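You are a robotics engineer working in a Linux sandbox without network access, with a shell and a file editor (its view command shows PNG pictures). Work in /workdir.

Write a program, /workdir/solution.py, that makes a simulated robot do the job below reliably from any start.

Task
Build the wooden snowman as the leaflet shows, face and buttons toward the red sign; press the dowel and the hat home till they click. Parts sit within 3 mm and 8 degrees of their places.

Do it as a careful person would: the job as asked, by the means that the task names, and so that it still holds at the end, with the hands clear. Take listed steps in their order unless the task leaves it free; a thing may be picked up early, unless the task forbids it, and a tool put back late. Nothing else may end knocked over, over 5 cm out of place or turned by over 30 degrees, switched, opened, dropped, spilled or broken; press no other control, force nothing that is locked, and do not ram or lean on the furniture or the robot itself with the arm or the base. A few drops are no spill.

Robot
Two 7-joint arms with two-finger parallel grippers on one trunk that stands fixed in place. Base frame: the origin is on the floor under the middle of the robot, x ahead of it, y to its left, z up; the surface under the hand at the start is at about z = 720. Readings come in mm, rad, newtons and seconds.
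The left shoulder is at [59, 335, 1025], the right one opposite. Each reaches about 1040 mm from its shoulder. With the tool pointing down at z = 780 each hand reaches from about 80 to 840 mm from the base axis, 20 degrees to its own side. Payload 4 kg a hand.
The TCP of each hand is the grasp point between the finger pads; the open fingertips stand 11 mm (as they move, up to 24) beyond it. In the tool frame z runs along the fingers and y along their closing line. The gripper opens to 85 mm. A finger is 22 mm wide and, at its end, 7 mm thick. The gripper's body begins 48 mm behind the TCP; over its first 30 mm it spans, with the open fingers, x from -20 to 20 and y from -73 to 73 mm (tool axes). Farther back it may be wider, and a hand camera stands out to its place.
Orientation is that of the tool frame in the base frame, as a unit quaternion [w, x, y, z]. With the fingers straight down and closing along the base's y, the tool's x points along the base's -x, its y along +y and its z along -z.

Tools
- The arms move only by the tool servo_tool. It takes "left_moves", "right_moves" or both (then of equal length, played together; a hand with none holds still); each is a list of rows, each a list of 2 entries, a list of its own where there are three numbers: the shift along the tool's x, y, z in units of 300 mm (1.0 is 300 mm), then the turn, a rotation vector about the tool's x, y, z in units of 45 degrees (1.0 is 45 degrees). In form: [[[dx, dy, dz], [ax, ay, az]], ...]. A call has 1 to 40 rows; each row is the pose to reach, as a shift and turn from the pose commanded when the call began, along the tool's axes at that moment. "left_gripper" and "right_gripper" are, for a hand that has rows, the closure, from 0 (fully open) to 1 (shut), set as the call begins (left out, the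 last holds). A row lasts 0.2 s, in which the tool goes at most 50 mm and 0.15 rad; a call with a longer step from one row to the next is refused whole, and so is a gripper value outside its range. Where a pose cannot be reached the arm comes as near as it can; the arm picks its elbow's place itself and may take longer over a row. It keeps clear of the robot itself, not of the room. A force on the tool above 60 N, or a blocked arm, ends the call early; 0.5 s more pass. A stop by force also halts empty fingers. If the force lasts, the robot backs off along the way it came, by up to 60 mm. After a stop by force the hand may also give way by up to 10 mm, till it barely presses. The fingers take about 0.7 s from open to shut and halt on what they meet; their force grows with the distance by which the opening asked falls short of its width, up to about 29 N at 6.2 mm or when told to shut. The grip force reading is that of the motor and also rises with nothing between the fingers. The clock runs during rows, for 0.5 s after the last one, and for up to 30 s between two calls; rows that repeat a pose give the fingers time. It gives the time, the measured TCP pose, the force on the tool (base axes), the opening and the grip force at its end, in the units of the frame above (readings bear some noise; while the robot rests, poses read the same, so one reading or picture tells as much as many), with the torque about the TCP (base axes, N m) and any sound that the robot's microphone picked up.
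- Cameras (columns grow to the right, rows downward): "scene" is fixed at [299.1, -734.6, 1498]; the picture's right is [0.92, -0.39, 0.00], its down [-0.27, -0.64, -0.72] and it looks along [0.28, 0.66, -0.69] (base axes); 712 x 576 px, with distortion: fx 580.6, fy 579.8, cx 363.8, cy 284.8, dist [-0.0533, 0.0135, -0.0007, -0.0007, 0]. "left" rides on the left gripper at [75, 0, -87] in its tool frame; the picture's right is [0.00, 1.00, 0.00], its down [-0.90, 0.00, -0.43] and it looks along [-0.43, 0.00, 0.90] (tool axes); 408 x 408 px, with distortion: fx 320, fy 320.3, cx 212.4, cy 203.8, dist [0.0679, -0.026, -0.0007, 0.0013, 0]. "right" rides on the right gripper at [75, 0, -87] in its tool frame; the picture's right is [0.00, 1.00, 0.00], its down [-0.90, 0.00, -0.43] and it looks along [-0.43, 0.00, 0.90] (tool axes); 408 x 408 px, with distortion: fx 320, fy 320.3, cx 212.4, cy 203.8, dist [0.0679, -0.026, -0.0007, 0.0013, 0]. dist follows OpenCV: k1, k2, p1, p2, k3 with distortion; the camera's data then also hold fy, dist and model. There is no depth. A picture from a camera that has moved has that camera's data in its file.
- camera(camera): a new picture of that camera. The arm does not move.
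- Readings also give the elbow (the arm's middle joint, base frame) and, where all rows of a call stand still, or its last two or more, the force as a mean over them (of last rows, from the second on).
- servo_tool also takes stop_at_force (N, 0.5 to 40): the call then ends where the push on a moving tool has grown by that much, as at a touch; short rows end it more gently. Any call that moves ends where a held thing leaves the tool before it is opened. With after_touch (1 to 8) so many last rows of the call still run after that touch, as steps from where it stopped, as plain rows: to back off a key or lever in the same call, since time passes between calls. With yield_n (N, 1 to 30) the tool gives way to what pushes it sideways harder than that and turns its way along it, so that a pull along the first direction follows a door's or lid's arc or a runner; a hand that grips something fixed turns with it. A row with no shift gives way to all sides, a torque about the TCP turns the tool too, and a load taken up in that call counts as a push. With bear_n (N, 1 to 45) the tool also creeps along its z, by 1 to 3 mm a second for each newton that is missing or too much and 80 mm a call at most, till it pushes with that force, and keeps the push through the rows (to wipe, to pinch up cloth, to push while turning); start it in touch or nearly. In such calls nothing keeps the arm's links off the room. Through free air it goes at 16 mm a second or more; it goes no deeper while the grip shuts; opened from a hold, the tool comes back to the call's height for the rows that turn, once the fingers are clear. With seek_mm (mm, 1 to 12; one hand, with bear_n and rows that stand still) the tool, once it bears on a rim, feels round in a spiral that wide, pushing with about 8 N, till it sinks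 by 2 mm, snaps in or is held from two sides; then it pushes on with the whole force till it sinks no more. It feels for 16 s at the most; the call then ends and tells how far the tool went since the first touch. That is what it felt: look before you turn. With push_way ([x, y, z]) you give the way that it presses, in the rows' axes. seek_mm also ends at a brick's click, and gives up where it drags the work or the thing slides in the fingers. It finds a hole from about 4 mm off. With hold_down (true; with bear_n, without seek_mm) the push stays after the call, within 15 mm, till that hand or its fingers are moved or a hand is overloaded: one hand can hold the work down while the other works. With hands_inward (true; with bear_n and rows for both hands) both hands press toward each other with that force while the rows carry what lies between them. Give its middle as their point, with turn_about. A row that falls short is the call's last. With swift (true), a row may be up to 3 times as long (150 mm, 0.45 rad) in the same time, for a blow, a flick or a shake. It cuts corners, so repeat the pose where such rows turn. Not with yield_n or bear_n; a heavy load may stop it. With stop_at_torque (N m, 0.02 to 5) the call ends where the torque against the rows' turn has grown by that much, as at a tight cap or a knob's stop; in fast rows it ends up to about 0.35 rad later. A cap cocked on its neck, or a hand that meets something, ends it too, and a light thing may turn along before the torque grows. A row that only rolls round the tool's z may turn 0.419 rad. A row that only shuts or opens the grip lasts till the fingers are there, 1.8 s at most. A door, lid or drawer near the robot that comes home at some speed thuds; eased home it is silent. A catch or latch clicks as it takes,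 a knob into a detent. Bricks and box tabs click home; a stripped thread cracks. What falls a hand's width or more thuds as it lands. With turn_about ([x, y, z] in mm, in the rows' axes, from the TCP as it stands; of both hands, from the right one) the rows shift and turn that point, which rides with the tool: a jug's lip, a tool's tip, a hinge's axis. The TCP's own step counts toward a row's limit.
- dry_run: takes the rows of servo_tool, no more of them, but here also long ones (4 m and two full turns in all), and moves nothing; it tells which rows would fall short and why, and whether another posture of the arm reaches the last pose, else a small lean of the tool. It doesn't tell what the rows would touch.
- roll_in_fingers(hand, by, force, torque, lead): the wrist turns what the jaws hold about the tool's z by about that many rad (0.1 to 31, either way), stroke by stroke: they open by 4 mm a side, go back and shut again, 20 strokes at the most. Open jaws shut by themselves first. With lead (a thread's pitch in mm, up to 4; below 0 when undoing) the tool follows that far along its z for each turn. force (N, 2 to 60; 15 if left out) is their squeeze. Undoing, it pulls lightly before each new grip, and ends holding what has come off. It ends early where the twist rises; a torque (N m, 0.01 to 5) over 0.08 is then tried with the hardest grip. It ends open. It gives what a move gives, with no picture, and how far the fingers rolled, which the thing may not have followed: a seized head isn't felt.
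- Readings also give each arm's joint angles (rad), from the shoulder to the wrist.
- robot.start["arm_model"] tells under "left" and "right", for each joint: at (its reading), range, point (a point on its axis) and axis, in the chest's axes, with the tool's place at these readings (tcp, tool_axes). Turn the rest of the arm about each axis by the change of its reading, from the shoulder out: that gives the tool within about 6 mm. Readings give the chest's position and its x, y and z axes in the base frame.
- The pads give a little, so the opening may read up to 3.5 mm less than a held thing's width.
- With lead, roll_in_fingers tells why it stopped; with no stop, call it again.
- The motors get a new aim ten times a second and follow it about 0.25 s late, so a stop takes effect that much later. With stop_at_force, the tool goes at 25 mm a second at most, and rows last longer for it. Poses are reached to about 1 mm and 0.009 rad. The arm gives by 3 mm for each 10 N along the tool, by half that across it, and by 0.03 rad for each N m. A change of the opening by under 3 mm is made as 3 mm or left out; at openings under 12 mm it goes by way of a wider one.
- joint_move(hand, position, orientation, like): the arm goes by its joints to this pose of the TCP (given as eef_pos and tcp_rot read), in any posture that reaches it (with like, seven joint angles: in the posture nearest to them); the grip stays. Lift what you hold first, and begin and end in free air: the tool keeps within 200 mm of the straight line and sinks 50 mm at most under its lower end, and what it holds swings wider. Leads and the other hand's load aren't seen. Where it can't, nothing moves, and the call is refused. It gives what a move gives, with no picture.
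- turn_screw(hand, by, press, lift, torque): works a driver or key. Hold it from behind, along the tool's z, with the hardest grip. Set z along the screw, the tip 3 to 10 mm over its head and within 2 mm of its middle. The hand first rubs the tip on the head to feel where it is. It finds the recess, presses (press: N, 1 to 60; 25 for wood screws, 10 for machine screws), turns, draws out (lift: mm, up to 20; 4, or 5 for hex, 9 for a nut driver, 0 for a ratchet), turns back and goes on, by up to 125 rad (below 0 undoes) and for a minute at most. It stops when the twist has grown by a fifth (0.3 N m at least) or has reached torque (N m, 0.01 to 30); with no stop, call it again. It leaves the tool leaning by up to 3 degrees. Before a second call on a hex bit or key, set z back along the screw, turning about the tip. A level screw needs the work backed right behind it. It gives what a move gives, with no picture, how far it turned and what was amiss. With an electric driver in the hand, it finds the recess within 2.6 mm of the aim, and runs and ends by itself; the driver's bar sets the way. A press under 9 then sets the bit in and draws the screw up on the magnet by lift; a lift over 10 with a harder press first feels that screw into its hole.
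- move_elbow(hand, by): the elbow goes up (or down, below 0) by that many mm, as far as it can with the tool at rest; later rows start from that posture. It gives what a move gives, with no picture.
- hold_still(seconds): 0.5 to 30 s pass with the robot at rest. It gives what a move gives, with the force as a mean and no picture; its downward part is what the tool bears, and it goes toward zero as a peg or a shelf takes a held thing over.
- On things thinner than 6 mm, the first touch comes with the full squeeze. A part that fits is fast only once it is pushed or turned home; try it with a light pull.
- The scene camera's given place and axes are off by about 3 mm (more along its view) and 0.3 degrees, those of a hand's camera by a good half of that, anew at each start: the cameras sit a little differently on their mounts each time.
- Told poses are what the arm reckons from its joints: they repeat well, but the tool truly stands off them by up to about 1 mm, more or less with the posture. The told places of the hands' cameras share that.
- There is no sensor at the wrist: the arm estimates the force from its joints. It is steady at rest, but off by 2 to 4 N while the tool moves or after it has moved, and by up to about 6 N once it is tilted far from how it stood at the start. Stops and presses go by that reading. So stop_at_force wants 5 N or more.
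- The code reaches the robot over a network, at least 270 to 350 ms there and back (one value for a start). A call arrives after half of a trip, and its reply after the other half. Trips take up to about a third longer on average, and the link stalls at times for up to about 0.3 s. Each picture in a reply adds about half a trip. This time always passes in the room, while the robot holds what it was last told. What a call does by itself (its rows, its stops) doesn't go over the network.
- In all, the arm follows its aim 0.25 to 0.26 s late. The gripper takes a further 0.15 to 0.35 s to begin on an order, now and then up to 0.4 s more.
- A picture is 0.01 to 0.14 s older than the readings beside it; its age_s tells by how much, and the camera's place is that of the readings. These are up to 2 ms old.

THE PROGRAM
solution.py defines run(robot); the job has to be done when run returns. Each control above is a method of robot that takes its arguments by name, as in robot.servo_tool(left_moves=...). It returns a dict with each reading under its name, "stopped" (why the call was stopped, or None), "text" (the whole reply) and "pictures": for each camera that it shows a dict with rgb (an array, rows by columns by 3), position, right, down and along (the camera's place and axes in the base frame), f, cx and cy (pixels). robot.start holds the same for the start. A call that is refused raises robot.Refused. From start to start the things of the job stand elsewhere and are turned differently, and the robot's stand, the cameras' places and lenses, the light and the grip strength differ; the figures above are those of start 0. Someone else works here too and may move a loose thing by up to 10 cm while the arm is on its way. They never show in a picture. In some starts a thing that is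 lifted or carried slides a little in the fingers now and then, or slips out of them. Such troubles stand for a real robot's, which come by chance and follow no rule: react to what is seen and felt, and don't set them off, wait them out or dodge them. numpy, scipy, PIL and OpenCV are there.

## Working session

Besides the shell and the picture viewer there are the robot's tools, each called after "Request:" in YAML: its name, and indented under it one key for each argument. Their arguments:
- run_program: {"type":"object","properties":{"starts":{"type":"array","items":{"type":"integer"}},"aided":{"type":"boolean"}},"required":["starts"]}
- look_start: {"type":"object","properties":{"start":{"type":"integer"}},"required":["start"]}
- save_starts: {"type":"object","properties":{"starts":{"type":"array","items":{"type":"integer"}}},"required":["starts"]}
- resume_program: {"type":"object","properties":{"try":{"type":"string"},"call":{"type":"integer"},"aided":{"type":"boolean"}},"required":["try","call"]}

Start 0 reads:
clock: 0.0
left_eef_pos: [501.8, 207.2, 1013.1]
left_tcp_rot: [0.0, 0.002, 1.0, 0.0]
left_ft_force: [0.0, 0.0, 0.0]
left_ft_torque: [0.0, 0.0, 0.0]
left_gripper_width: 85.1
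left_finger_force: 0.0
left_joint angles: [-0.271, 0.525, -0.876, 1.461, 0.407, 1.344, 2.515]
left_elbow: [258.0, 393.1, 1391.3]
right_eef_pos: [523.6, -144.7, 986.3]
right_tcp_rot: [-0.001, 0.001, 1.0, -0.001]
right_ft_force: [0.0, 0.0, 0.0]
right_ft_torque: [0.0, 0.0, 0.0]
right_gripper_width: 85.1
right_finger_force: 0.0
right_joint angles: [0.012, 0.579, -0.63, 1.374, 0.342, 1.3, 2.485]
right_elbow: [286.9, -333.9, 1378.9]
chest position: [0.1, 0.1, 1024.7]
chest axes: [[1.0, -0.0004, 0.0], [0.0004, 1.0, 0.0], [0.0, 0.0, 1.0]]
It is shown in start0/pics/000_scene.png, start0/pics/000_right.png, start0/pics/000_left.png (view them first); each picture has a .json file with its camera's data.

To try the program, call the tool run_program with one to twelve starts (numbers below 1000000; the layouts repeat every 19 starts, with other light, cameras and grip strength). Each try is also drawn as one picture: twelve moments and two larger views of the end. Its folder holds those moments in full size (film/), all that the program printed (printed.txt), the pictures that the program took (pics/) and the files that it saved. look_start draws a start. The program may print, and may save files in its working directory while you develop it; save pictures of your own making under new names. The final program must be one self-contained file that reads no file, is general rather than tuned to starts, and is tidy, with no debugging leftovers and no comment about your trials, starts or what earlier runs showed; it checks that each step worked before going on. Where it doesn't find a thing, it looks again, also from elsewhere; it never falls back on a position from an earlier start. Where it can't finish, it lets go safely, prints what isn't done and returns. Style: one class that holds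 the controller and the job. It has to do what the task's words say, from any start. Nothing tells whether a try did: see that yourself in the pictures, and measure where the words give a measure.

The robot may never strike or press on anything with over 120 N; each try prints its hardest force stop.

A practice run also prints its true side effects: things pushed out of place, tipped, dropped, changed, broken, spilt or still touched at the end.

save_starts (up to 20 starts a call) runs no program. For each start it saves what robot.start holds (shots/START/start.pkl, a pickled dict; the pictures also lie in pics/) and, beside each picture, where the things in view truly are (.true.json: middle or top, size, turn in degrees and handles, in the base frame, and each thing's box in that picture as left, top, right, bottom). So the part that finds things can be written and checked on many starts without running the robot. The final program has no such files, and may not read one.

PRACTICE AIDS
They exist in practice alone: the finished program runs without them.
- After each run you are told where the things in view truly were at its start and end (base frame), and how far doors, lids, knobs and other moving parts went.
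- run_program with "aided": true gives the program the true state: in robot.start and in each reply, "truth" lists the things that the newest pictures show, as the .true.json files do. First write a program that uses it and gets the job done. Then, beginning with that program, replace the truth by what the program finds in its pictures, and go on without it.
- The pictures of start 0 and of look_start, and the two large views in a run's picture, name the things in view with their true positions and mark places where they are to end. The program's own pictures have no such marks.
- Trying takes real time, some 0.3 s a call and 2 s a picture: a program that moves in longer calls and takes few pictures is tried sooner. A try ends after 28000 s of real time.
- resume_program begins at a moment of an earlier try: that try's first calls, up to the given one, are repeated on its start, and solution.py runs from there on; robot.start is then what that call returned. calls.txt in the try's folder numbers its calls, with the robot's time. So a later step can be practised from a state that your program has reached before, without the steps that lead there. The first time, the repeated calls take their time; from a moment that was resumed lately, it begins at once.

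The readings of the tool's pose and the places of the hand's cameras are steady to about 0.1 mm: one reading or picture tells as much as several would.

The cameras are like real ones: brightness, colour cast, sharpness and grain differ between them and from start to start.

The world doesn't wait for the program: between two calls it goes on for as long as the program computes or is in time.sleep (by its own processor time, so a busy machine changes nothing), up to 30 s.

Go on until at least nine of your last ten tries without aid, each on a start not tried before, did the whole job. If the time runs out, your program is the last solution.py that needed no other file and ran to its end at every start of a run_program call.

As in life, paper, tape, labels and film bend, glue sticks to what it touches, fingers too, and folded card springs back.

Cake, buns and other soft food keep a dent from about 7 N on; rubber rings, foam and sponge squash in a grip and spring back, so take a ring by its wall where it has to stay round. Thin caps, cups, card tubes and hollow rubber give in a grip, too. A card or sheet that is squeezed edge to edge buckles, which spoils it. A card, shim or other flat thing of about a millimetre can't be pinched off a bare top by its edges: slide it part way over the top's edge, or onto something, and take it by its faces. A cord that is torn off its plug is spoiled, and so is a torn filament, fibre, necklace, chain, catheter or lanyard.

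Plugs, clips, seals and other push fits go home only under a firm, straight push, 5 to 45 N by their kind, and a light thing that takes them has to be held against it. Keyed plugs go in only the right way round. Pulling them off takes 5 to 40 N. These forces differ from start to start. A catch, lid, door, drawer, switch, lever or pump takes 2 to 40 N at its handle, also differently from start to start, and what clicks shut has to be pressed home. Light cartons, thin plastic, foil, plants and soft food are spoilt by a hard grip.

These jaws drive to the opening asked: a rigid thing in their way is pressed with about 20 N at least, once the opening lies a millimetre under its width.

```bash
cd /workdir; ls -laR . | head -50; cat start0/pics/*.json; nproc; python3 --version
```

```text
.:
total 16
drwxr-xr-x  4 agent agent 4096 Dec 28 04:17 .
drwxr-xr-x 22 root  root  4096 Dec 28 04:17 ..
drwxr-xr-x  2 agent agent 4096 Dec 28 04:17 pics
drwxr-xr-x  3 agent agent 4096 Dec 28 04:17 start0

./pics:
total 8
drwxr-xr-x 2 agent agent 4096 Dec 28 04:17 .
drwxr-xr-x 4 agent agent 4096 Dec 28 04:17 ..

./start0:
total 12
drwxr-xr-x 3 agent agent 4096 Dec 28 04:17 .
drwxr-xr-x 4 agent agent 4096 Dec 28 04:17 ..
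drwxr-xr-x 2 agent agent 4096 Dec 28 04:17 pics

./start0/pics:
total 1092
drwxr-xr-x 2 agent agent   4096 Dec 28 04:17 .
drwxr-xr-x 3 agent agent   4096 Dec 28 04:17 ..
-rw-r--r-- 1 agent agent    272 Jan  1  1970 000_left.json
-rw-r--r-- 1 agent agent 233187 Jan  1  1970 000_left.png
-rw-r--r-- 1 agent agent    268 Jan  1  1970 000_right.json
-rw-r--r-- 1 agent agent 236475 Jan  1  1970 000_right.png
-rw-r--r-- 1 agent agent    275 Jan  1  1970 000_scene.json
-rw-r--r-- 1 agent agent 624703 Jan  1  1970 000_scene.png
{"position": [426.9, 208.5, 1100.5], "right": [0.0016, 1.0, -0.0003], "down": [0.9025, -0.0013, 0.4307], "along": [0.4307, -0.001, -0.9025], "f": 320.0, "cx": 212.4, "cy": 203.8, "fy": 320.3, "dist": [0.0679, -0.026, -0.0007, 0.0013, 0], "model": "radial", "age_s": 0.056}{"position": [448.8, -144.2, 1073.1], "right": [0.0005, 1.0, -0.0012], "down": [0.903, 0.0, 0.4296], "along": [0.4296, -0.0013, -0.903], "f": 320.0, "cx": 212.4, "cy": 203.8, "fy": 320.3, "dist": [0.0679, -0.026, -0.0007, 0.0013, 0], "model": "radial", "age_s": 0.046}{"position": [299.1, -734.6, 1498.0], "right": [0.9187, -0.3948, 0.0], "down": [-0.2733, -0.636, -0.7217], "along": [0.2849, 0.663, -0.6922], "f": 580.6, "cx": 363.8, "cy": 284.8, "fy": 579.8, "dist": [-0.0533, 0.0135, -0.0007, -0.0007, 0], "model": "radial", "age_s": 0.052}2
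Python 3.13.15
```

View /workdir/start0/pics/000_scene.png

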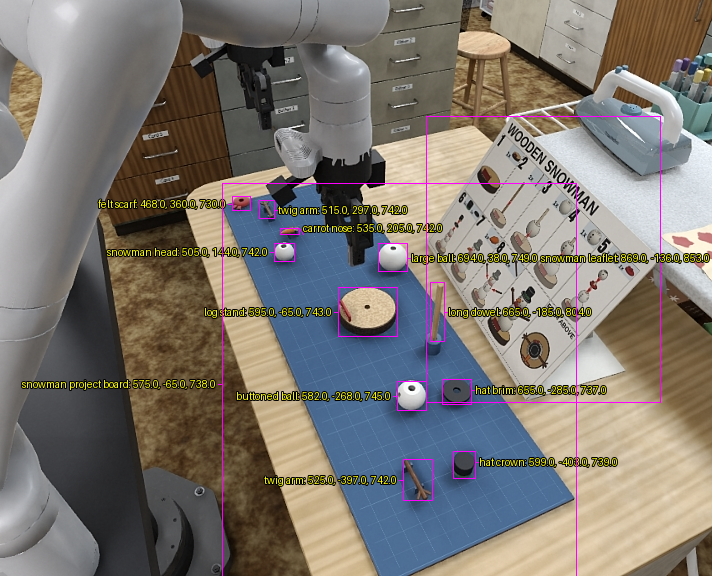

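View /workdir/start0/pics/000_right.png

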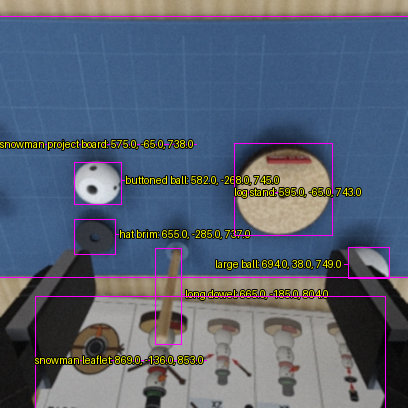

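View /workdir/start0/pics/000_left.png

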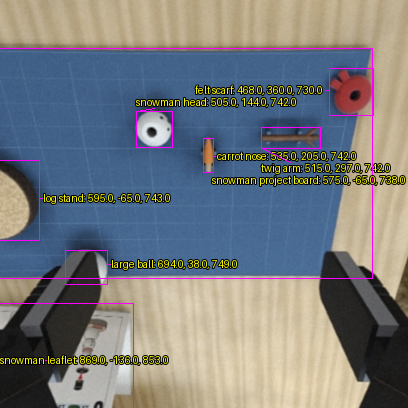

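Request:
save_starts:
  starts: [0,1,2,3,4,5,6,7,8,9,10,11,12,13,14,15,16,17,18]

```text
shots/0: start.pkl, pics/000_scene.true.json, pics/000_right.true.json, pics/000_left.true.json
shots/1: start.pkl, pics/000_scene.true.json, pics/000_right.true.json, pics/000_left.true.json
shots/2: start.pkl, pics/000_scene.true.json, pics/000_right.true.json, pics/000_left.true.json
shots/3: start.pkl, pics/000_scene.true.json, pics/000_right.true.json, pics/000_left.true.json
shots/4: start.pkl, pics/000_scene.true.json, pics/000_right.true.json, pics/000_left.true.json
shots/5: start.pkl, pics/000_scene.true.json, pics/000_right.true.json, pics/000_left.true.json
shots/6: start.pkl, pics/000_scene.true.json, pics/000_right.true.json, pics/000_left.true.json
shots/7: start.pkl, pics/000_scene.true.json, pics/000_right.true.json, pics/000_left.true.json
shots/8: start.pkl, pics/000_scene.true.json, pics/000_right.true.json, pics/000_left.true.json
shots/9: start.pkl, pics/000_scene.true.json, pics/000_right.true.json, pics/000_left.true.json
shots/10: start.pkl, pics/000_scene.true.json, pics/000_right.true.json, pics/000_left.true.json
shots/11: start.pkl, pics/000_scene.true.json, pics/000_right.true.json, pics/000_left.true.json
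shots/12: start.pkl, pics/000_scene.true.json, pics/000_right.true.json, pics/000_left.true.json
shots/13: start.pkl, pics/000_scene.true.json, pics/000_right.true.json, pics/000_left.true.json
shots/14: start.pkl, pics/000_scene.true.json, pics/000_right.true.json, pics/000_left.true.json
shots/15: start.pkl, pics/000_scene.true.json, pics/000_right.true.json, pics/000_left.true.json
shots/16: start.pkl, pics/000_scene.true.json, pics/000_right.true.json, pics/000_left.true.json
shots/17: start.pkl, pics/000_scene.true.json, pics/000_right.true.json, pics/000_left.true.json
shots/18: start.pkl, pics/000_scene.true.json, pics/000_right.true.json, pics/000_left.true.json
```

```bash
cd /workdir; ls -R shots/0; cat shots/0/pics/000_scene.true.json; echo; python3 -c "
import pickle
d=pickle.load(open('shots/0/start.pkl','rb'))
for k,v in d.items():
    if k=='pictures':
        for c,p in v.items(): print(c,{a:(b.shape if hasattr(b,'shape') and b.size>20 else b) for a,b in p.items()})
    else: print(k,repr(v))
"; pip list 2>/dev/null
```

```text
shots/0:
pics
start.pkl

shots/0/pics:
000_left.json
000_left.png
000_left.true.json
000_right.json
000_right.png
000_right.true.json
000_scene.json
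000_scene.png
000_scene.true.json
{"time_s": 0.0, "things": [{"name": "large ball", "centre": [694.0, 38.0, 749.0], "size": [56.0, 56.0, 46.0], "yaw": -54.0, "tilt": 0, "foot_top_z": [726.0, 772.0], "box": [378, 243, 407, 271]}, {"name": "buttoned ball", "centre": [582.0, -268.0, 745.0], "size": [46.0, 46.0, 38.0], "yaw": 175.0, "tilt": 0, "foot_top_z": [726.0, 764.0], "box": [397, 381, 426, 410]}, {"name": "felt scarf", "centre": [468.0, 360.0, 730.0], "size": [45.0, 49.0, 8.0], "yaw": 104.0, "tilt": 0, "foot_top_z": [726.0, 734.0], "box": [232, 196, 250, 210]}, {"name": "snowman head", "centre": [505.0, 144.0, 742.0], "size": [38.0, 38.0, 32.0], "yaw": -152.0, "tilt": 0, "foot_top_z": [726.0, 758.0], "box": [274, 243, 294, 261]}, {"name": "hat brim", "centre": [655.0, -285.0, 737.0], "size": [46.0, 46.0, 5.0], "yaw": -90.0, "tilt": 0, "foot_top_z": [735.0, 740.0], "box": [442, 379, 471, 404]}, {"name": "carrot nose", "centre": [535.0, 205.0, 742.0], "size": [40.0, 11.0, 11.0], "yaw": 180.0, "tilt": 0, "foot_top_z": [737.0, 747.0], "box": [280, 228, 299, 234]}, {"name": "twig arm", "centre": [515.0, 297.0, 742.0], "size": [64.0, 23.0, 7.0], "yaw": 90.0, "tilt": 0, "foot_top_z": [739.0, 745.0], "box": [259, 200, 274, 218]}, {"name": "twig arm", "centre": [525.0, -397.0, 742.0], "size": [64.0, 23.0, 7.0], "yaw": -90.0, "tilt": 0, "foot_top_z": [739.0, 745.0], "box": [403, 459, 432, 500]}, {"name": "long dowel", "centre": [665.0, -185.0, 804.0], "size": [10.0, 10.0, 156.0], "yaw": 180.0, "tilt": 0, "foot_top_z": [726.0, 881.0], "box": [430, 282, 444, 341]}, {"name": "hat crown", "centre": [599.0, -403.0, 739.0], "size": [30.0, 30.0, 26.0], "yaw": -66.0, "tilt": 0, "foot_top_z": [726.0, 752.0], "box": [453, 451, 475, 478]}, {"name": "log stand", "centre": [595.0, -65.0, 743.0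], "size": [104.0, 104.0, 34.0], "yaw": -90.0, "tilt": 0, "foot_top_z": [726.0, 760.0], "box": [338, 287, 397, 336]}, {"name": "snowman project board", "centre": [575.0, -65.0, 738.0], "size": [880.0, 295.0, 36.0], "yaw": -90.0, "tilt": 0, "foot_top_z": [720.0, 756.0], "box": [222, 183, 576, 583]}, {"name": "snowman leaflet", "centre": [869.0, -136.0, 853.0], "size": [420.0, 193.0, 265.0], "yaw": -95.0, "tilt": 0, "foot_top_z": [720.0, 985.0], "box": [426, 116, 660, 402]}]}
stopped None
text 'clock: 0.0\nleft_eef_pos: [501.8, 207.2, 1013.1]\nleft_tcp_rot: [0.0, 0.002, 1.0, 0.0]\nleft_ft_force: [0.0, 0.0, 0.0]\nleft_ft_torque: [0.0, 0.0, 0.0]\nleft_gripper_width: 85.1\nleft_finger_force: 0.0\nleft_joint angles: [-0.271, 0.525, -0.876, 1.461, 0.407, 1.344, 2.515]\nleft_elbow: [258.0, 393.1, 1391.3]\nright_eef_pos: [523.6, -144.7, 986.3]\nright_tcp_rot: [-0.001, 0.001, 1.0, -0.001]\nright_ft_force: [0.0, 0.0, 0.0]\nright_ft_torque: [0.0, 0.0, 0.0]\nright_gripper_width: 85.1\nright_finger_force: 0.0\nright_joint angles: [0.012, 0.579, -0.63, 1.374, 0.342, 1.3, 2.485]\nright_elbow: [286.9, -333.9, 1378.9]\nchest position: [0.1, 0.1, 1024.7]\nchest axes: [[1.0, -0.0004, 0.0], [0.0004, 1.0, 0.0], [0.0, 0.0, 1.0]]'
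clock 0.0
left_eef_pos [501.8, 207.2, 1013.1]
left_tcp_rot [0.0, 0.002, 1.0, 0.0]
left_ft_force [0.0, 0.0, 0.0]
left_ft_torque [0.0, 0.0, 0.0]
left_gripper_width 85.1
left_finger_force 0.0
left_joint angles [-0.271, 0.525, -0.876, 1.461, 0.407, 1.344, 2.515]
left_elbow [258.0, 393.1, 1391.3]
right_eef_pos [523.6, -144.7, 986.3]
right_tcp_rot [-0.001, 0.001, 1.0, -0.001]
right_ft_force [0.0, 0.0, 0.0]
right_ft_torque [0.0, 0.0, 0.0]
right_gripper_width 85.1
right_finger_force 0.0
right_joint angles [0.012, 0.579, -0.63, 1.374, 0.342, 1.3, 2.485]
right_elbow [286.9, -333.9, 1378.9]
chest position [0.1, 0.1, 1024.7]
chest axes [[1.0, -0.0004, 0.0], [0.0004, 1.0, 0.0], [0.0, 0.0, 1.0]]
scene {'position': array([ 299.1, -734.6, 1498. ]), 'right': array([ 0.9187, -0.3948,  0.    ]), 'down': array([-0.2733, -0.636 , -0.7217]), 'along': array([ 0.2849,  0.663 , -0.6922]), 'f': 580.6, 'cx': 363.8, 'cy': 284.8, 'fy': 579.8, 'dist': array([-0.0533,  0.0135, -0.0007, -0.0007,  0.    ]), 'model': 'radial', 'age_s': 0.052, 'rgb': (576, 712, 3)}
right {'position': array([ 448.8, -144.2, 1073.1]), 'right': array([ 5.0e-04,  1.0e+00, -1.2e-03]), 'down': array([0.903 , 0.    , 0.4296]), 'along': array([ 0.4296, -0.0013, -0.903 ]), 'f': 320.0, 'cx': 212.4, 'cy': 203.8, 'fy': 320.3, 'dist': array([ 0.0679, -0.026 , -0.0007,  0.0013,  0.    ]), 'model': 'radial', 'age_s': 0.046, 'rgb': (408, 408, 3)}
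left {'position': array([ 426.9,  208.5, 1100.5]), 'right': array([ 1.6e-03,  1.0e+00, -3.0e-04]), 'down': array([ 0.9025, -0.0013,  0.4307]), 'along': array([ 0.4307, -0.001 , -0.9025]), 'f': 320.0, 'cx': 212.4, 'cy': 203.8, 'fy': 320.3, 'dist': array([ 0.0679, -0.026 , -0.0007,  0.0013,  0.    ]), 'model': 'radial', 'age_s': 0.056, 'rgb': (408, 408, 3)}
arm_model {'left': {'at': [-0.27122, 0.52587, -0.87546, 1.46119, 0.40649, 1.34443, 2.51537], 'range': [[-3.05433, 3.05433], [-2.19911, 2.19911], [-3.05433, 3.05433], [0.03491, 2.53073], [-3.05433, 3.05433], [-2.04204, 2.04204], [-3.05433, 3.05433]], 'point': [[60.0, 330.0, -128.4], [58.6, 335.2, 0.0], [158.6, 369.6, 181.9], [257.4, 392.8, 366.4], [418.6, 268.3, 321.9], [502.0, 207.5, 298.1], [501.8, 207.4, 130.6]], 'axis': [[0.0, 0.0, -1.0], [-0.2679, 0.9635, 0.0], [0.4837, 0.1345, 0.8648], [0.4681, 0.7951, -0.3855], [0.788, -0.573, -0.225], [0.5881, 0.8088, -0.0003], [-0.0007, 0.0002, -1.0]], 'slides': [False, False, False, False, False, False, False], 'tcp': [501.7, 207.4, -11.4], 'tool_axes': [[-1.0, 0.0024, 0.0007], [0.0024, 1.0, 0.0002], [-0.0007, 0.0002, -1.0]]}, 'right': {'at': [0.01187, 0.58032, -0.62989, 1.3727, 0.34191, 1.29957, 2.48517], 'range': [[-3.05433, 3.05433], [-2.19911, 2.19911], [-3.05433, 3.05433], [0.03491, 2.53073], [-3.05433, 3.05433], [-2.04204, 2.04204], [-3.05433, 3.05433]], 'point': [[60.0, -330.0, -128.4], [60.1, -335.4, 0.0], [175.5, -340.4, 175.9], [287.6, -333.9, 353.9], [443.6, -206.5, 299.7], [524.3, -144.2, 271.2], [524.0, -144.3, 103.7]], 'axis': [[0.0, 0.0, 1.0], [-0.0118, 0.9999, 0.0], [-0.5483, -0.0065, -0.8363], [-0.5022, 0.8022, 0.323], [-0.7636, -0.5867, 0.2699], [-0.6092, 0.793, 0.0002], [0.0017, 0.0011, 1.0]], 'slides': [False, False, False, False, False, False, False], 'tcp':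 [523.7, -144.4, -38.3], 'tool_axes': [[-1.0, 0.0013, 0.0017], [0.0013, 1.0, -0.0011], [-0.0017, -0.0011, -1.0]]}}
```

```bash
cd /workdir; python3 -c "
import json
for s in range(19):
    d=json.load(open(f'shots/{s}/pics/000_scene.true.json'))
    print('--',s, json.load(open(f'shots/{s}/pics/000_scene.json'))['position'])
    for t in sorted(d['things'],key=lambda t:t['name']): print('  ',t['name'],t['centre'],t['size'],t['yaw'],t['tilt'],t['foot_top_z'])
" | head -150; python3 -c "import cv2,scipy,numpy,PIL;print(cv2.__version__,scipy.__version__,numpy.__version__,PIL.__version__)"; python3 -c "import matplotlib"; python3 -c "import torch";python3 -c "import sklearn"; python3 -c "import mujoco"; free -g
```

```text
-- 0 [299.1, -734.6, 1498.0]
   buttoned ball [582.0, -268.0, 745.0] [46.0, 46.0, 38.0] 175.0 0 [726.0, 764.0]
   carrot nose [535.0, 205.0, 742.0] [40.0, 11.0, 11.0] 180.0 0 [737.0, 747.0]
   felt scarf [468.0, 360.0, 730.0] [45.0, 49.0, 8.0] 104.0 0 [726.0, 734.0]
   hat brim [655.0, -285.0, 737.0] [46.0, 46.0, 5.0] -90.0 0 [735.0, 740.0]
   hat crown [599.0, -403.0, 739.0] [30.0, 30.0, 26.0] -66.0 0 [726.0, 752.0]
   large ball [694.0, 38.0, 749.0] [56.0, 56.0, 46.0] -54.0 0 [726.0, 772.0]
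   log stand [595.0, -65.0, 743.0] [104.0, 104.0, 34.0] -90.0 0 [726.0, 760.0]
   long dowel [665.0, -185.0, 804.0] [10.0, 10.0, 156.0] 180.0 0 [726.0, 881.0]
   snowman head [505.0, 144.0, 742.0] [38.0, 38.0, 32.0] -152.0 0 [726.0, 758.0]
   snowman leaflet [869.0, -136.0, 853.0] [420.0, 193.0, 265.0] -95.0 0 [720.0, 985.0]
   snowman project board [575.0, -65.0, 738.0] [880.0, 295.0, 36.0] -90.0 0 [720.0, 756.0]
   twig arm [515.0, 297.0, 742.0] [64.0, 23.0, 7.0] 90.0 0 [739.0, 745.0]
   twig arm [525.0, -397.0, 742.0] [64.0, 23.0, 7.0] -90.0 0 [739.0, 745.0]
-- 1 [322.2, -56.3, 1812.2]
   buttoned ball [434.0, -125.0, 745.0] [46.0, 46.0, 38.0] -71.0 0 [726.0, 764.0]
   carrot nose [535.0, 205.0, 742.0] [40.0, 11.0, 11.0] 180.0 0 [737.0, 747.0]
   felt scarf [665.0, 298.0, 730.0] [45.0, 49.0, 8.0] 118.0 0 [726.0, 734.0]
   hat brim [655.0, -285.0, 737.0] [46.0, 46.0, 5.0] -90.0 0 [735.0, 740.0]
   hat crown [671.0, -455.0, 739.0] [30.0, 30.0, 26.0] -57.0 0 [726.0, 752.0]
   large ball [644.0, 58.0, 749.0] [56.0, 56.0, 46.0] -107.0 0 [726.0, 772.0]
   log stand [595.0, -65.0, 743.0] [104.0, 104.0, 34.0] -90.0 0 [726.0, 760.0]
   long dowel [665.0, -185.0, 804.0] [10.0, 10.0, 156.0] -180.0 0 [726.0, 881.0]
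   snowman head [472.0, 55.0, 742.0] [38.0, 38.0, 32.0] 160.0 0 [726.0, 758.0]
   snowman leaflet [865.0, -42.0, 853.0] [420.0, 193.0, 265.0] -89.0 0 [720.0, 985.0]
   snowman project board [575.0, -65.0, 738.0] [880.0, 295.0, 36.0] -90.0 0 [720.0, 756.0]
   twig arm [515.0, 297.0, 742.0] [64.0, 23.0, 7.0] 90.0 0 [739.0, 745.0]
   twig arm [525.0, -397.0, 742.0] [64.0, 23.0, 7.0] -90.0 0 [739.0, 745.0]
-- 2 [337.1, -128.1, 1783.1]
   buttoned ball [468.0, -334.0, 745.0] [46.0, 46.0, 38.0] -176.0 0 [726.0, 764.0]
   carrot nose [535.0, 205.0, 742.0] [40.0, 11.0, 11.0] 180.0 0 [737.0, 747.0]
   felt scarf [613.0, 285.0, 730.0] [45.0, 49.0, 8.0] -152.0 0 [726.0, 734.0]
   hat brim [655.0, -285.0, 737.0] [46.0, 46.0, 5.0] -90.0 0 [735.0, 740.0]
   hat crown [612.0, -413.0, 739.0] [30.0, 30.0, 26.0] -43.0 0 [726.0, 752.0]
   large ball [616.0, 63.0, 749.0] [56.0, 56.0, 46.0] 120.0 0 [726.0, 772.0]
   log stand [595.0, -65.0, 743.0] [104.0, 104.0, 34.0] -90.0 0 [726.0, 760.0]
   long dowel [665.0, -185.0, 804.0] [10.0, 10.0, 156.0] 180.0 0 [726.0, 881.0]
   snowman head [432.0, -205.0, 742.0] [38.0, 38.0, 32.0] -155.0 0 [726.0, 758.0]
   snowman leaflet [856.0, -39.0, 853.0] [420.0, 193.0, 265.0] -93.0 0 [720.0, 985.0]
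   snowman project board [575.0, -65.0, 738.0] [880.0, 295.0, 36.0] -90.0 0 [720.0, 756.0]
   twig arm [515.0, 297.0, 742.0] [64.0, 23.0, 7.0] 90.0 0 [739.0, 745.0]
   twig arm [525.0, -397.0, 742.0] [64.0, 23.0, 7.0] -90.0 0 [739.0, 745.0]
-- 3 [396.0, -126.1, 1784.1]
   buttoned ball [600.0, -241.0, 745.0] [46.0, 46.0, 38.0] -43.0 0 [726.0, 764.0]
   carrot nose [585.0, 155.0, 742.0] [40.0, 11.0, 11.0] 180.0 0 [737.0, 747.0]
   felt scarf [647.0, 137.0, 730.0] [45.0, 49.0, 8.0] -34.0 0 [726.0, 734.0]
   hat brim [705.0, -335.0, 737.0] [46.0, 46.0, 5.0] -90.0 0 [735.0, 740.0]
   hat crown [661.0, -474.0, 739.0] [30.0, 30.0, 26.0] -120.0 0 [726.0, 752.0]
   large ball [751.0, -166.0, 749.0] [56.0, 56.0, 46.0] 151.0 0 [726.0, 772.0]
   log stand [645.0, -115.0, 743.0] [104.0, 104.0, 34.0] -90.0 0 [726.0, 760.0]
   long dowel [715.0, -235.0, 804.0] [10.0, 10.0, 156.0] 180.0 0 [726.0, 881.0]
   snowman head [414.0, 115.0, 736.0] [38.0, 38.0, 32.0] -108.0 180 [720.0, 752.0]
   snowman project board [625.0, -115.0, 738.0] [880.0, 295.0, 36.0] -90.0 0 [720.0, 756.0]
   twig arm [565.0, 247.0, 742.0] [64.0, 23.0, 7.0] 90.0 0 [739.0, 745.0]
   twig arm [575.0, -447.0, 742.0] [64.0, 23.0, 7.0] -90.0 0 [739.0, 745.0]
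-- 4 [122.1, 42.2, 2103.1]
   buttoned ball [510.0, -269.0, 745.0] [46.0, 46.0, 38.0] -10.0 0 [726.0, 764.0]
   carrot nose [585.0, 155.0, 742.0] [40.0, 11.0, 11.0] 180.0 0 [737.0, 747.0]
   felt scarf [516.0, 296.0, 730.0] [45.0, 49.0, 8.0] -15.0 0 [726.0, 734.0]
   hat brim [705.0, -335.0, 737.0] [46.0, 46.0, 5.0] -90.0 0 [735.0, 740.0]
   hat crown [688.0, -450.0, 739.0] [30.0, 30.0, 26.0] -171.0 0 [726.0, 752.0]
   large ball [672.0, 28.0, 749.0] [56.0, 56.0, 46.0] -103.0 0 [726.0, 772.0]
   log stand [645.0, -115.0, 743.0] [104.0, 104.0, 34.0] -90.0 0 [726.0, 760.0]
   long dowel [715.0, -235.0, 804.0] [10.0, 10.0, 156.0] -180.0 0 [726.0, 881.0]
   snowman head [509.0, 119.0, 742.0] [38.0, 38.0, 32.0] 33.0 0 [726.0, 758.0]
   snowman leaflet [905.0, -52.0, 853.0] [420.0, 193.0, 265.0] -92.0 0 [720.0, 985.0]
   snowman project board [625.0, -115.0, 738.0] [880.0, 295.0, 36.0] -90.0 0 [720.0, 756.0]
   twig arm [565.0, 247.0, 742.0] [64.0, 23.0, 7.0] 90.0 0 [739.0, 745.0]
   twig arm [575.0, -447.0, 742.0] [64.0, 23.0, 7.0] -90.0 0 [739.0, 745.0]
-- 5 [212.4, 78.1, 1814.3]
   buttoned ball [482.0, -224.0, 745.0] [46.0, 46.0, 38.0] -154.0 0 [726.0, 764.0]
   carrot nose [535.0, 205.0, 742.0] [40.0, 11.0, 11.0] 180.0 0 [737.0, 747.0]
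   felt scarf [434.0, 329.0, 730.0] [45.0, 49.0, 8.0] 45.0 0 [726.0, 734.0]
   hat brim [655.0, -285.0, 737.0] [46.0, 46.0, 5.0] -90.0 0 [735.0, 740.0]
   hat crown [668.0, -395.0, 739.0] [30.0, 30.0, 26.0] -151.0 0 [726.0, 752.0]
   large ball [810.0, 264.0, 743.0] [56.0, 56.0, 46.0] -13.0 180 [720.0, 766.0]
   log stand [595.0, -65.0, 743.0] [104.0, 104.0, 34.0] -90.0 0 [726.0, 760.0]
   long dowel [665.0, -185.0, 804.0] [10.0, 10.0, 156.0] 180.0 0 [726.0, 881.0]
   snowman head [479.0, 104.0, 742.0] [38.0, 38.0, 32.0] -127.0 0 [726.0, 758.0]
   snowman leaflet [868.0, -130.0, 853.0] [420.0, 193.0, 265.0] -96.0 0 [720.0, 985.0]
   snowman project board [575.0, -65.0, 738.0] [880.0, 295.0, 36.0] -90.0 0 [720.0, 756.0]
   twig arm [515.0, 297.0, 742.0] [64.0, 23.0, 7.0] 90.0 0 [739.0, 745.0]
   twig arm [525.0, -397.0, 742.0] [64.0, 23.0, 7.0] -90.0 0 [739.0, 745.0]
-- 6 [224.8, -115.6, 1790.1]
   buttoned ball [448.0, -333.0, 745.0] [46.0, 46.0, 38.0] -81.0 0 [726.0, 764.0]
   carrot nose [535.0, 305.0, 742.0] [40.0, 11.0, 11.0] 180.0 0 [737.0, 747.0]
   felt scarf [460.0, 438.0, 730.0] [45.0, 49.0, 8.0] -95.0 0 [726.0, 734.0]
   hat brim [655.0, -185.0, 737.0] [46.0, 46.0, 5.0] -90.0 0 [735.0, 740.0]
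   hat crown [618.0, -346.0, 739.0] [30.0, 30.0, 26.0] -45.0 0 [726.0, 752.0]
   large ball [702.0, 187.0, 749.0] [56.0, 56.0, 46.0] -84.0 0 [726.0, 772.0]
   log stand [595.0, 35.0, 743.0] [104.0, 104.0, 34.0] -90.0 0 [726.0, 760.0]
   long dowel [665.0, -85.0, 804.0] [10.0, 10.0, 156.0] -180.0 0 [726.0, 881.0]
   snowman head [490.0, 221.0, 742.0] [38.0, 38.0, 32.0] 102.0 0 [726.0, 758.0]
   snowman project board [575.0, 35.0, 738.0] [880.0, 295.0, 36.0] -90.0 0 [720.0, 756.0]
   twig arm [515.0, 397.0, 742.0] [64.0, 23.0, 7.0] 90.0 0 [739.0, 745.0]
   twig arm [525.0, -297.0, 742.0] [64.0, 23.0, 7.0] -90.0 0 [739.0, 745.0]
-- 7 [333.2, 88.7, 1753.2]
   buttoned ball [496.0, -204.0, 745.0] [46.0, 46.0, 38.0] 94.0 0 [726.0, 764.0]
   carrot nose [535.0, 255.0, 742.0] [40.0, 11.0, 11.0] 180.0 0 [737.0, 747.0]
   felt scarf [494.0, 243.0, 730.0] [45.0, 49.0, 8.0] -62.0 0 [726.0, 734.0]
   hat brim [655.0, -235.0, 737.0] [46.0, 46.0, 5.0] -90.0 0 [735.0, 740.0]
   hat crown [583.0, -358.0, 739.0] [30.0, 30.0, 26.0] -100.0 0 [726.0, 752.0]
   large ball [696.0, 105.0, 749.0] [56.0, 56.0, 46.0] 43.0 0 [726.0, 772.0]
   log stand [595.0, -15.0, 743.0] [104.0, 104.0, 34.0] -90.0 0 [726.0, 760.0]
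   long dowel [665.0, -135.0, 804.0] [10.0, 10.0, 156.0] 180.0 0 [726.0, 881.0]
   snowman head [507.0, 94.0, 742.0] [38.0, 38.0, 32.0] 75.0 0 [726.0, 758.0]
   snowman project board [575.0, -15.0, 738.0] [880.0, 295.0, 36.0] -90.0 0 [720.0, 756.0]
   twig arm [515.0, 347.0, 742.0] [64.0, 23.0, 7.0] 90.0 0 [739.0, 745.0]
   twig arm [525.0, -347.0, 742.0] [64.0, 23.0, 7.0] -90.0 0 [739.0, 745.0]
-- 8 [154.1, -226.1, 2079.1]
   buttoned ball [586.0, -317.0, 745.0] [46.0, 46.0, 38.0] 147.0 0 [726.0, 764.0]
   carrot nose [535.0, 205.0, 742.0] [40.0, 11.0, 11.0] 180.0 0 [737.0, 747.0]
   felt scarf [546.0, 300.0, 730.0] [45.0, 49.0, 8.0] -92.0 0 [726.0, 734.0]
   hat brim [655.0, -285.0, 737.0] [46.0, 46.0, 5.0] -90.0 0 [735.0, 740.0]
   hat crown [631.0, -396.0, 739.0] [30.0, 30.0, 26.0] -169.0 0 [726.0, 752.0]
   large ball [616.0, 158.0, 749.0] [56.0, 56.0, 46.0] 70.0 0 [726.0, 772.0]
   log stand [595.0, -65.0, 743.0] [104.0, 104.0, 34.0] -90.0 0 [726.0, 760.0]
   long dowel [665.0, -185.0, 804.0] [10.0, 10.0, 156.0] 180.0 0 [726.0, 881.0]
   snowman head [433.0, -216.0, 742.0] [38.0, 38.0, 32.0] -113.0 0 [726.0, 758.0]
   snowman project board [575.0, -65.0, 738.0] [880.0, 295.0, 36.0] -90.0 0 [720.0, 756.0]
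   twig arm [515.0, 297.0, 742.0] [64.0, 23.0, 7.0] 90.0 0 [739.0, 745.0]
   twig arm [525.0, -397.0, 742.0] [64.0, 23.0, 7.0] -90.0 0 [739.0, 745.0]
-- 9 [239.4, 686.9, 1338.6]
   buttoned ball [433.0, -198.0, 745.0] [46.0, 46.0, 38.0] -52.0 0 [726.0, 764.0]
   carrot nose [535.0, 205.0, 742.0] [40.0, 11.0, 11.0] 180.0 0 [737.0, 747.0]
   felt scarf [646.0, 294.0, 730.0] [45.0, 49.0, 8.0] 123.0 0 [726.0, 734.0]
   hat brim [655.0, -285.0, 737.0] [46.0, 46.0, 5.0] -90.0 0 [735.0, 740.0]
   hat crown [639.0, -431.0, 739.0] [30.0, 30.0, 26.0] 27.0 0 [726.0, 752.0]
   large ball [695.0, -111.0, 749.0] [56.0, 56.0, 46.0] -166.0 0 [726.0, 772.0]
   log stand [595.0, -65.0, 743.0] [104.0, 104.0, 34.0] -90.0 0 [726.0, 760.0]
   long dowel [665.0, -185.0, 804.0] [10.0, 10.0, 156.0] 180.0 0 [726.0, 881.0]
   snowman head [525.0, 51.0, 742.0] [38.0, 38.0, 32.0] -54.0 0 [726.0, 758.0]
   snowman project board [575.0, -65.0, 738.0] [880.0, 295.0, 36.0] -90.0 0 [720.0, 756.0]
   twig arm [515.0, 297.0, 742.0] [64.0, 23.0, 7.0] 90.0 0 [739.0, 745.0]
   twig arm [525.0, -397.0, 742.0] [64.0, 23.0, 7.0] -90.0 0 [739.0, 745.0]
-- 10 [348.6, -92.6, 1784.6]
   buttoned ball [499.0, 37.0, 745.0] [46.0, 46.0, 38.0] 97.0 0 [726.0, 764.0]
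   carrot nose [585.0, 205.0, 742.0] [40.0, 11.0, 11.0] 180.0 0 [737.0, 747.0]
   felt scarf [684.0, 268.0, 730.0] [45.0, 49.0, 8.0] -136.0 0 [726.0, 734.0]
   hat brim [705.0, -285.0, 737.0] [46.0, 46.0, 5.0] -90.0 0 [735.0, 740.0]
   hat crown [715.0, -461.0, 739.0] [30.0, 30.0, 26.0] -67.0 0 [726.0, 752.0]
   large ball [671.0, 57.0, 749.0] [56.0, 56.0, 46.0] -143.0 0 [726.0, 772.0]
   log stand [645.0, -65.0, 743.0] [104.0, 104.0, 34.0] -90.0 0 [726.0, 760.0]
   long dowel [715.0, -185.0, 804.0] [10.0, 10.0, 156.0] 180.0 0 [726.0, 881.0]
   snowman head [522.0, 115.0, 742.0] [38.0, 38.0, 32.0] 112.0 0 [726.0, 758.0]
   snowman project board [625.0, -65.0, 738.0] [880.0, 295.0, 36.0] -90.0 0 [720.0, 756.0]
   twig arm [565.0, 297.0, 742.0] [64.0, 23.0, 7.0] 90.0 0 [739.0, 745.0]
   twig arm [575.0, -397.0, 742.0] [64.0, 23.0, 7.0] -90.0 0 [739.0, 745.0]
-- 11 [-310.9, -1077.8, 1958.0]
   buttoned ball [448.0, -374.0, 745.0] [46.0, 46.0, 38.0] 144.0 0 [726.0, 764.0]
4.12.0 1.16.1 2.3.5 12.3.0
               total        used        free      shared  buff/cache   available
Mem:               3           0           3           0           0           3
Swap:              0           0           0Traceback (most recent call last):
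  File "<string>", line 1, in <module>
    import matplotlib
ModuleNotFoundError: No module named 'matplotlib'
Traceback (most recent call last):
  File "<string>", line 1, in <module>
    import torch
ModuleNotFoundError: No module named 'torch'
Traceback (most recent call last):
  File "<string>", line 1, in <module>
    import sklearn
ModuleNotFoundError: No module named 'sklearn'
```

```bash
cd /workdir; mkdir -p v; python3 -c "
from PIL import Image
ims=[Image.open(f'shots/{s}/pics/000_scene.png') for s in range(19)]
for k in range(0,19,6):
    W=Image.new('RGB',(712*3,576*2))
    for i,im in enumerate(ims[k:k+6]): W.paste(im,((i%3)*712,(i//3)*576))
    W.save(f'v/sc{k}.png')
im=ims[0].crop((420,110,670,410)).resize((1250,1500),Image.LANCZOS); im.save('v/leaf0.png')
print([i.size for i in ims])
"
```

```text
[(712, 576), (712, 576), (712, 576), (712, 576), (712, 576), (712, 576), (712, 576), (712, 576), (712, 576), (712, 576), (712, 576), (712, 576), (712, 576), (712, 576), (712, 576), (712, 576), (712, 576), (712, 576), (712, 576)]
```

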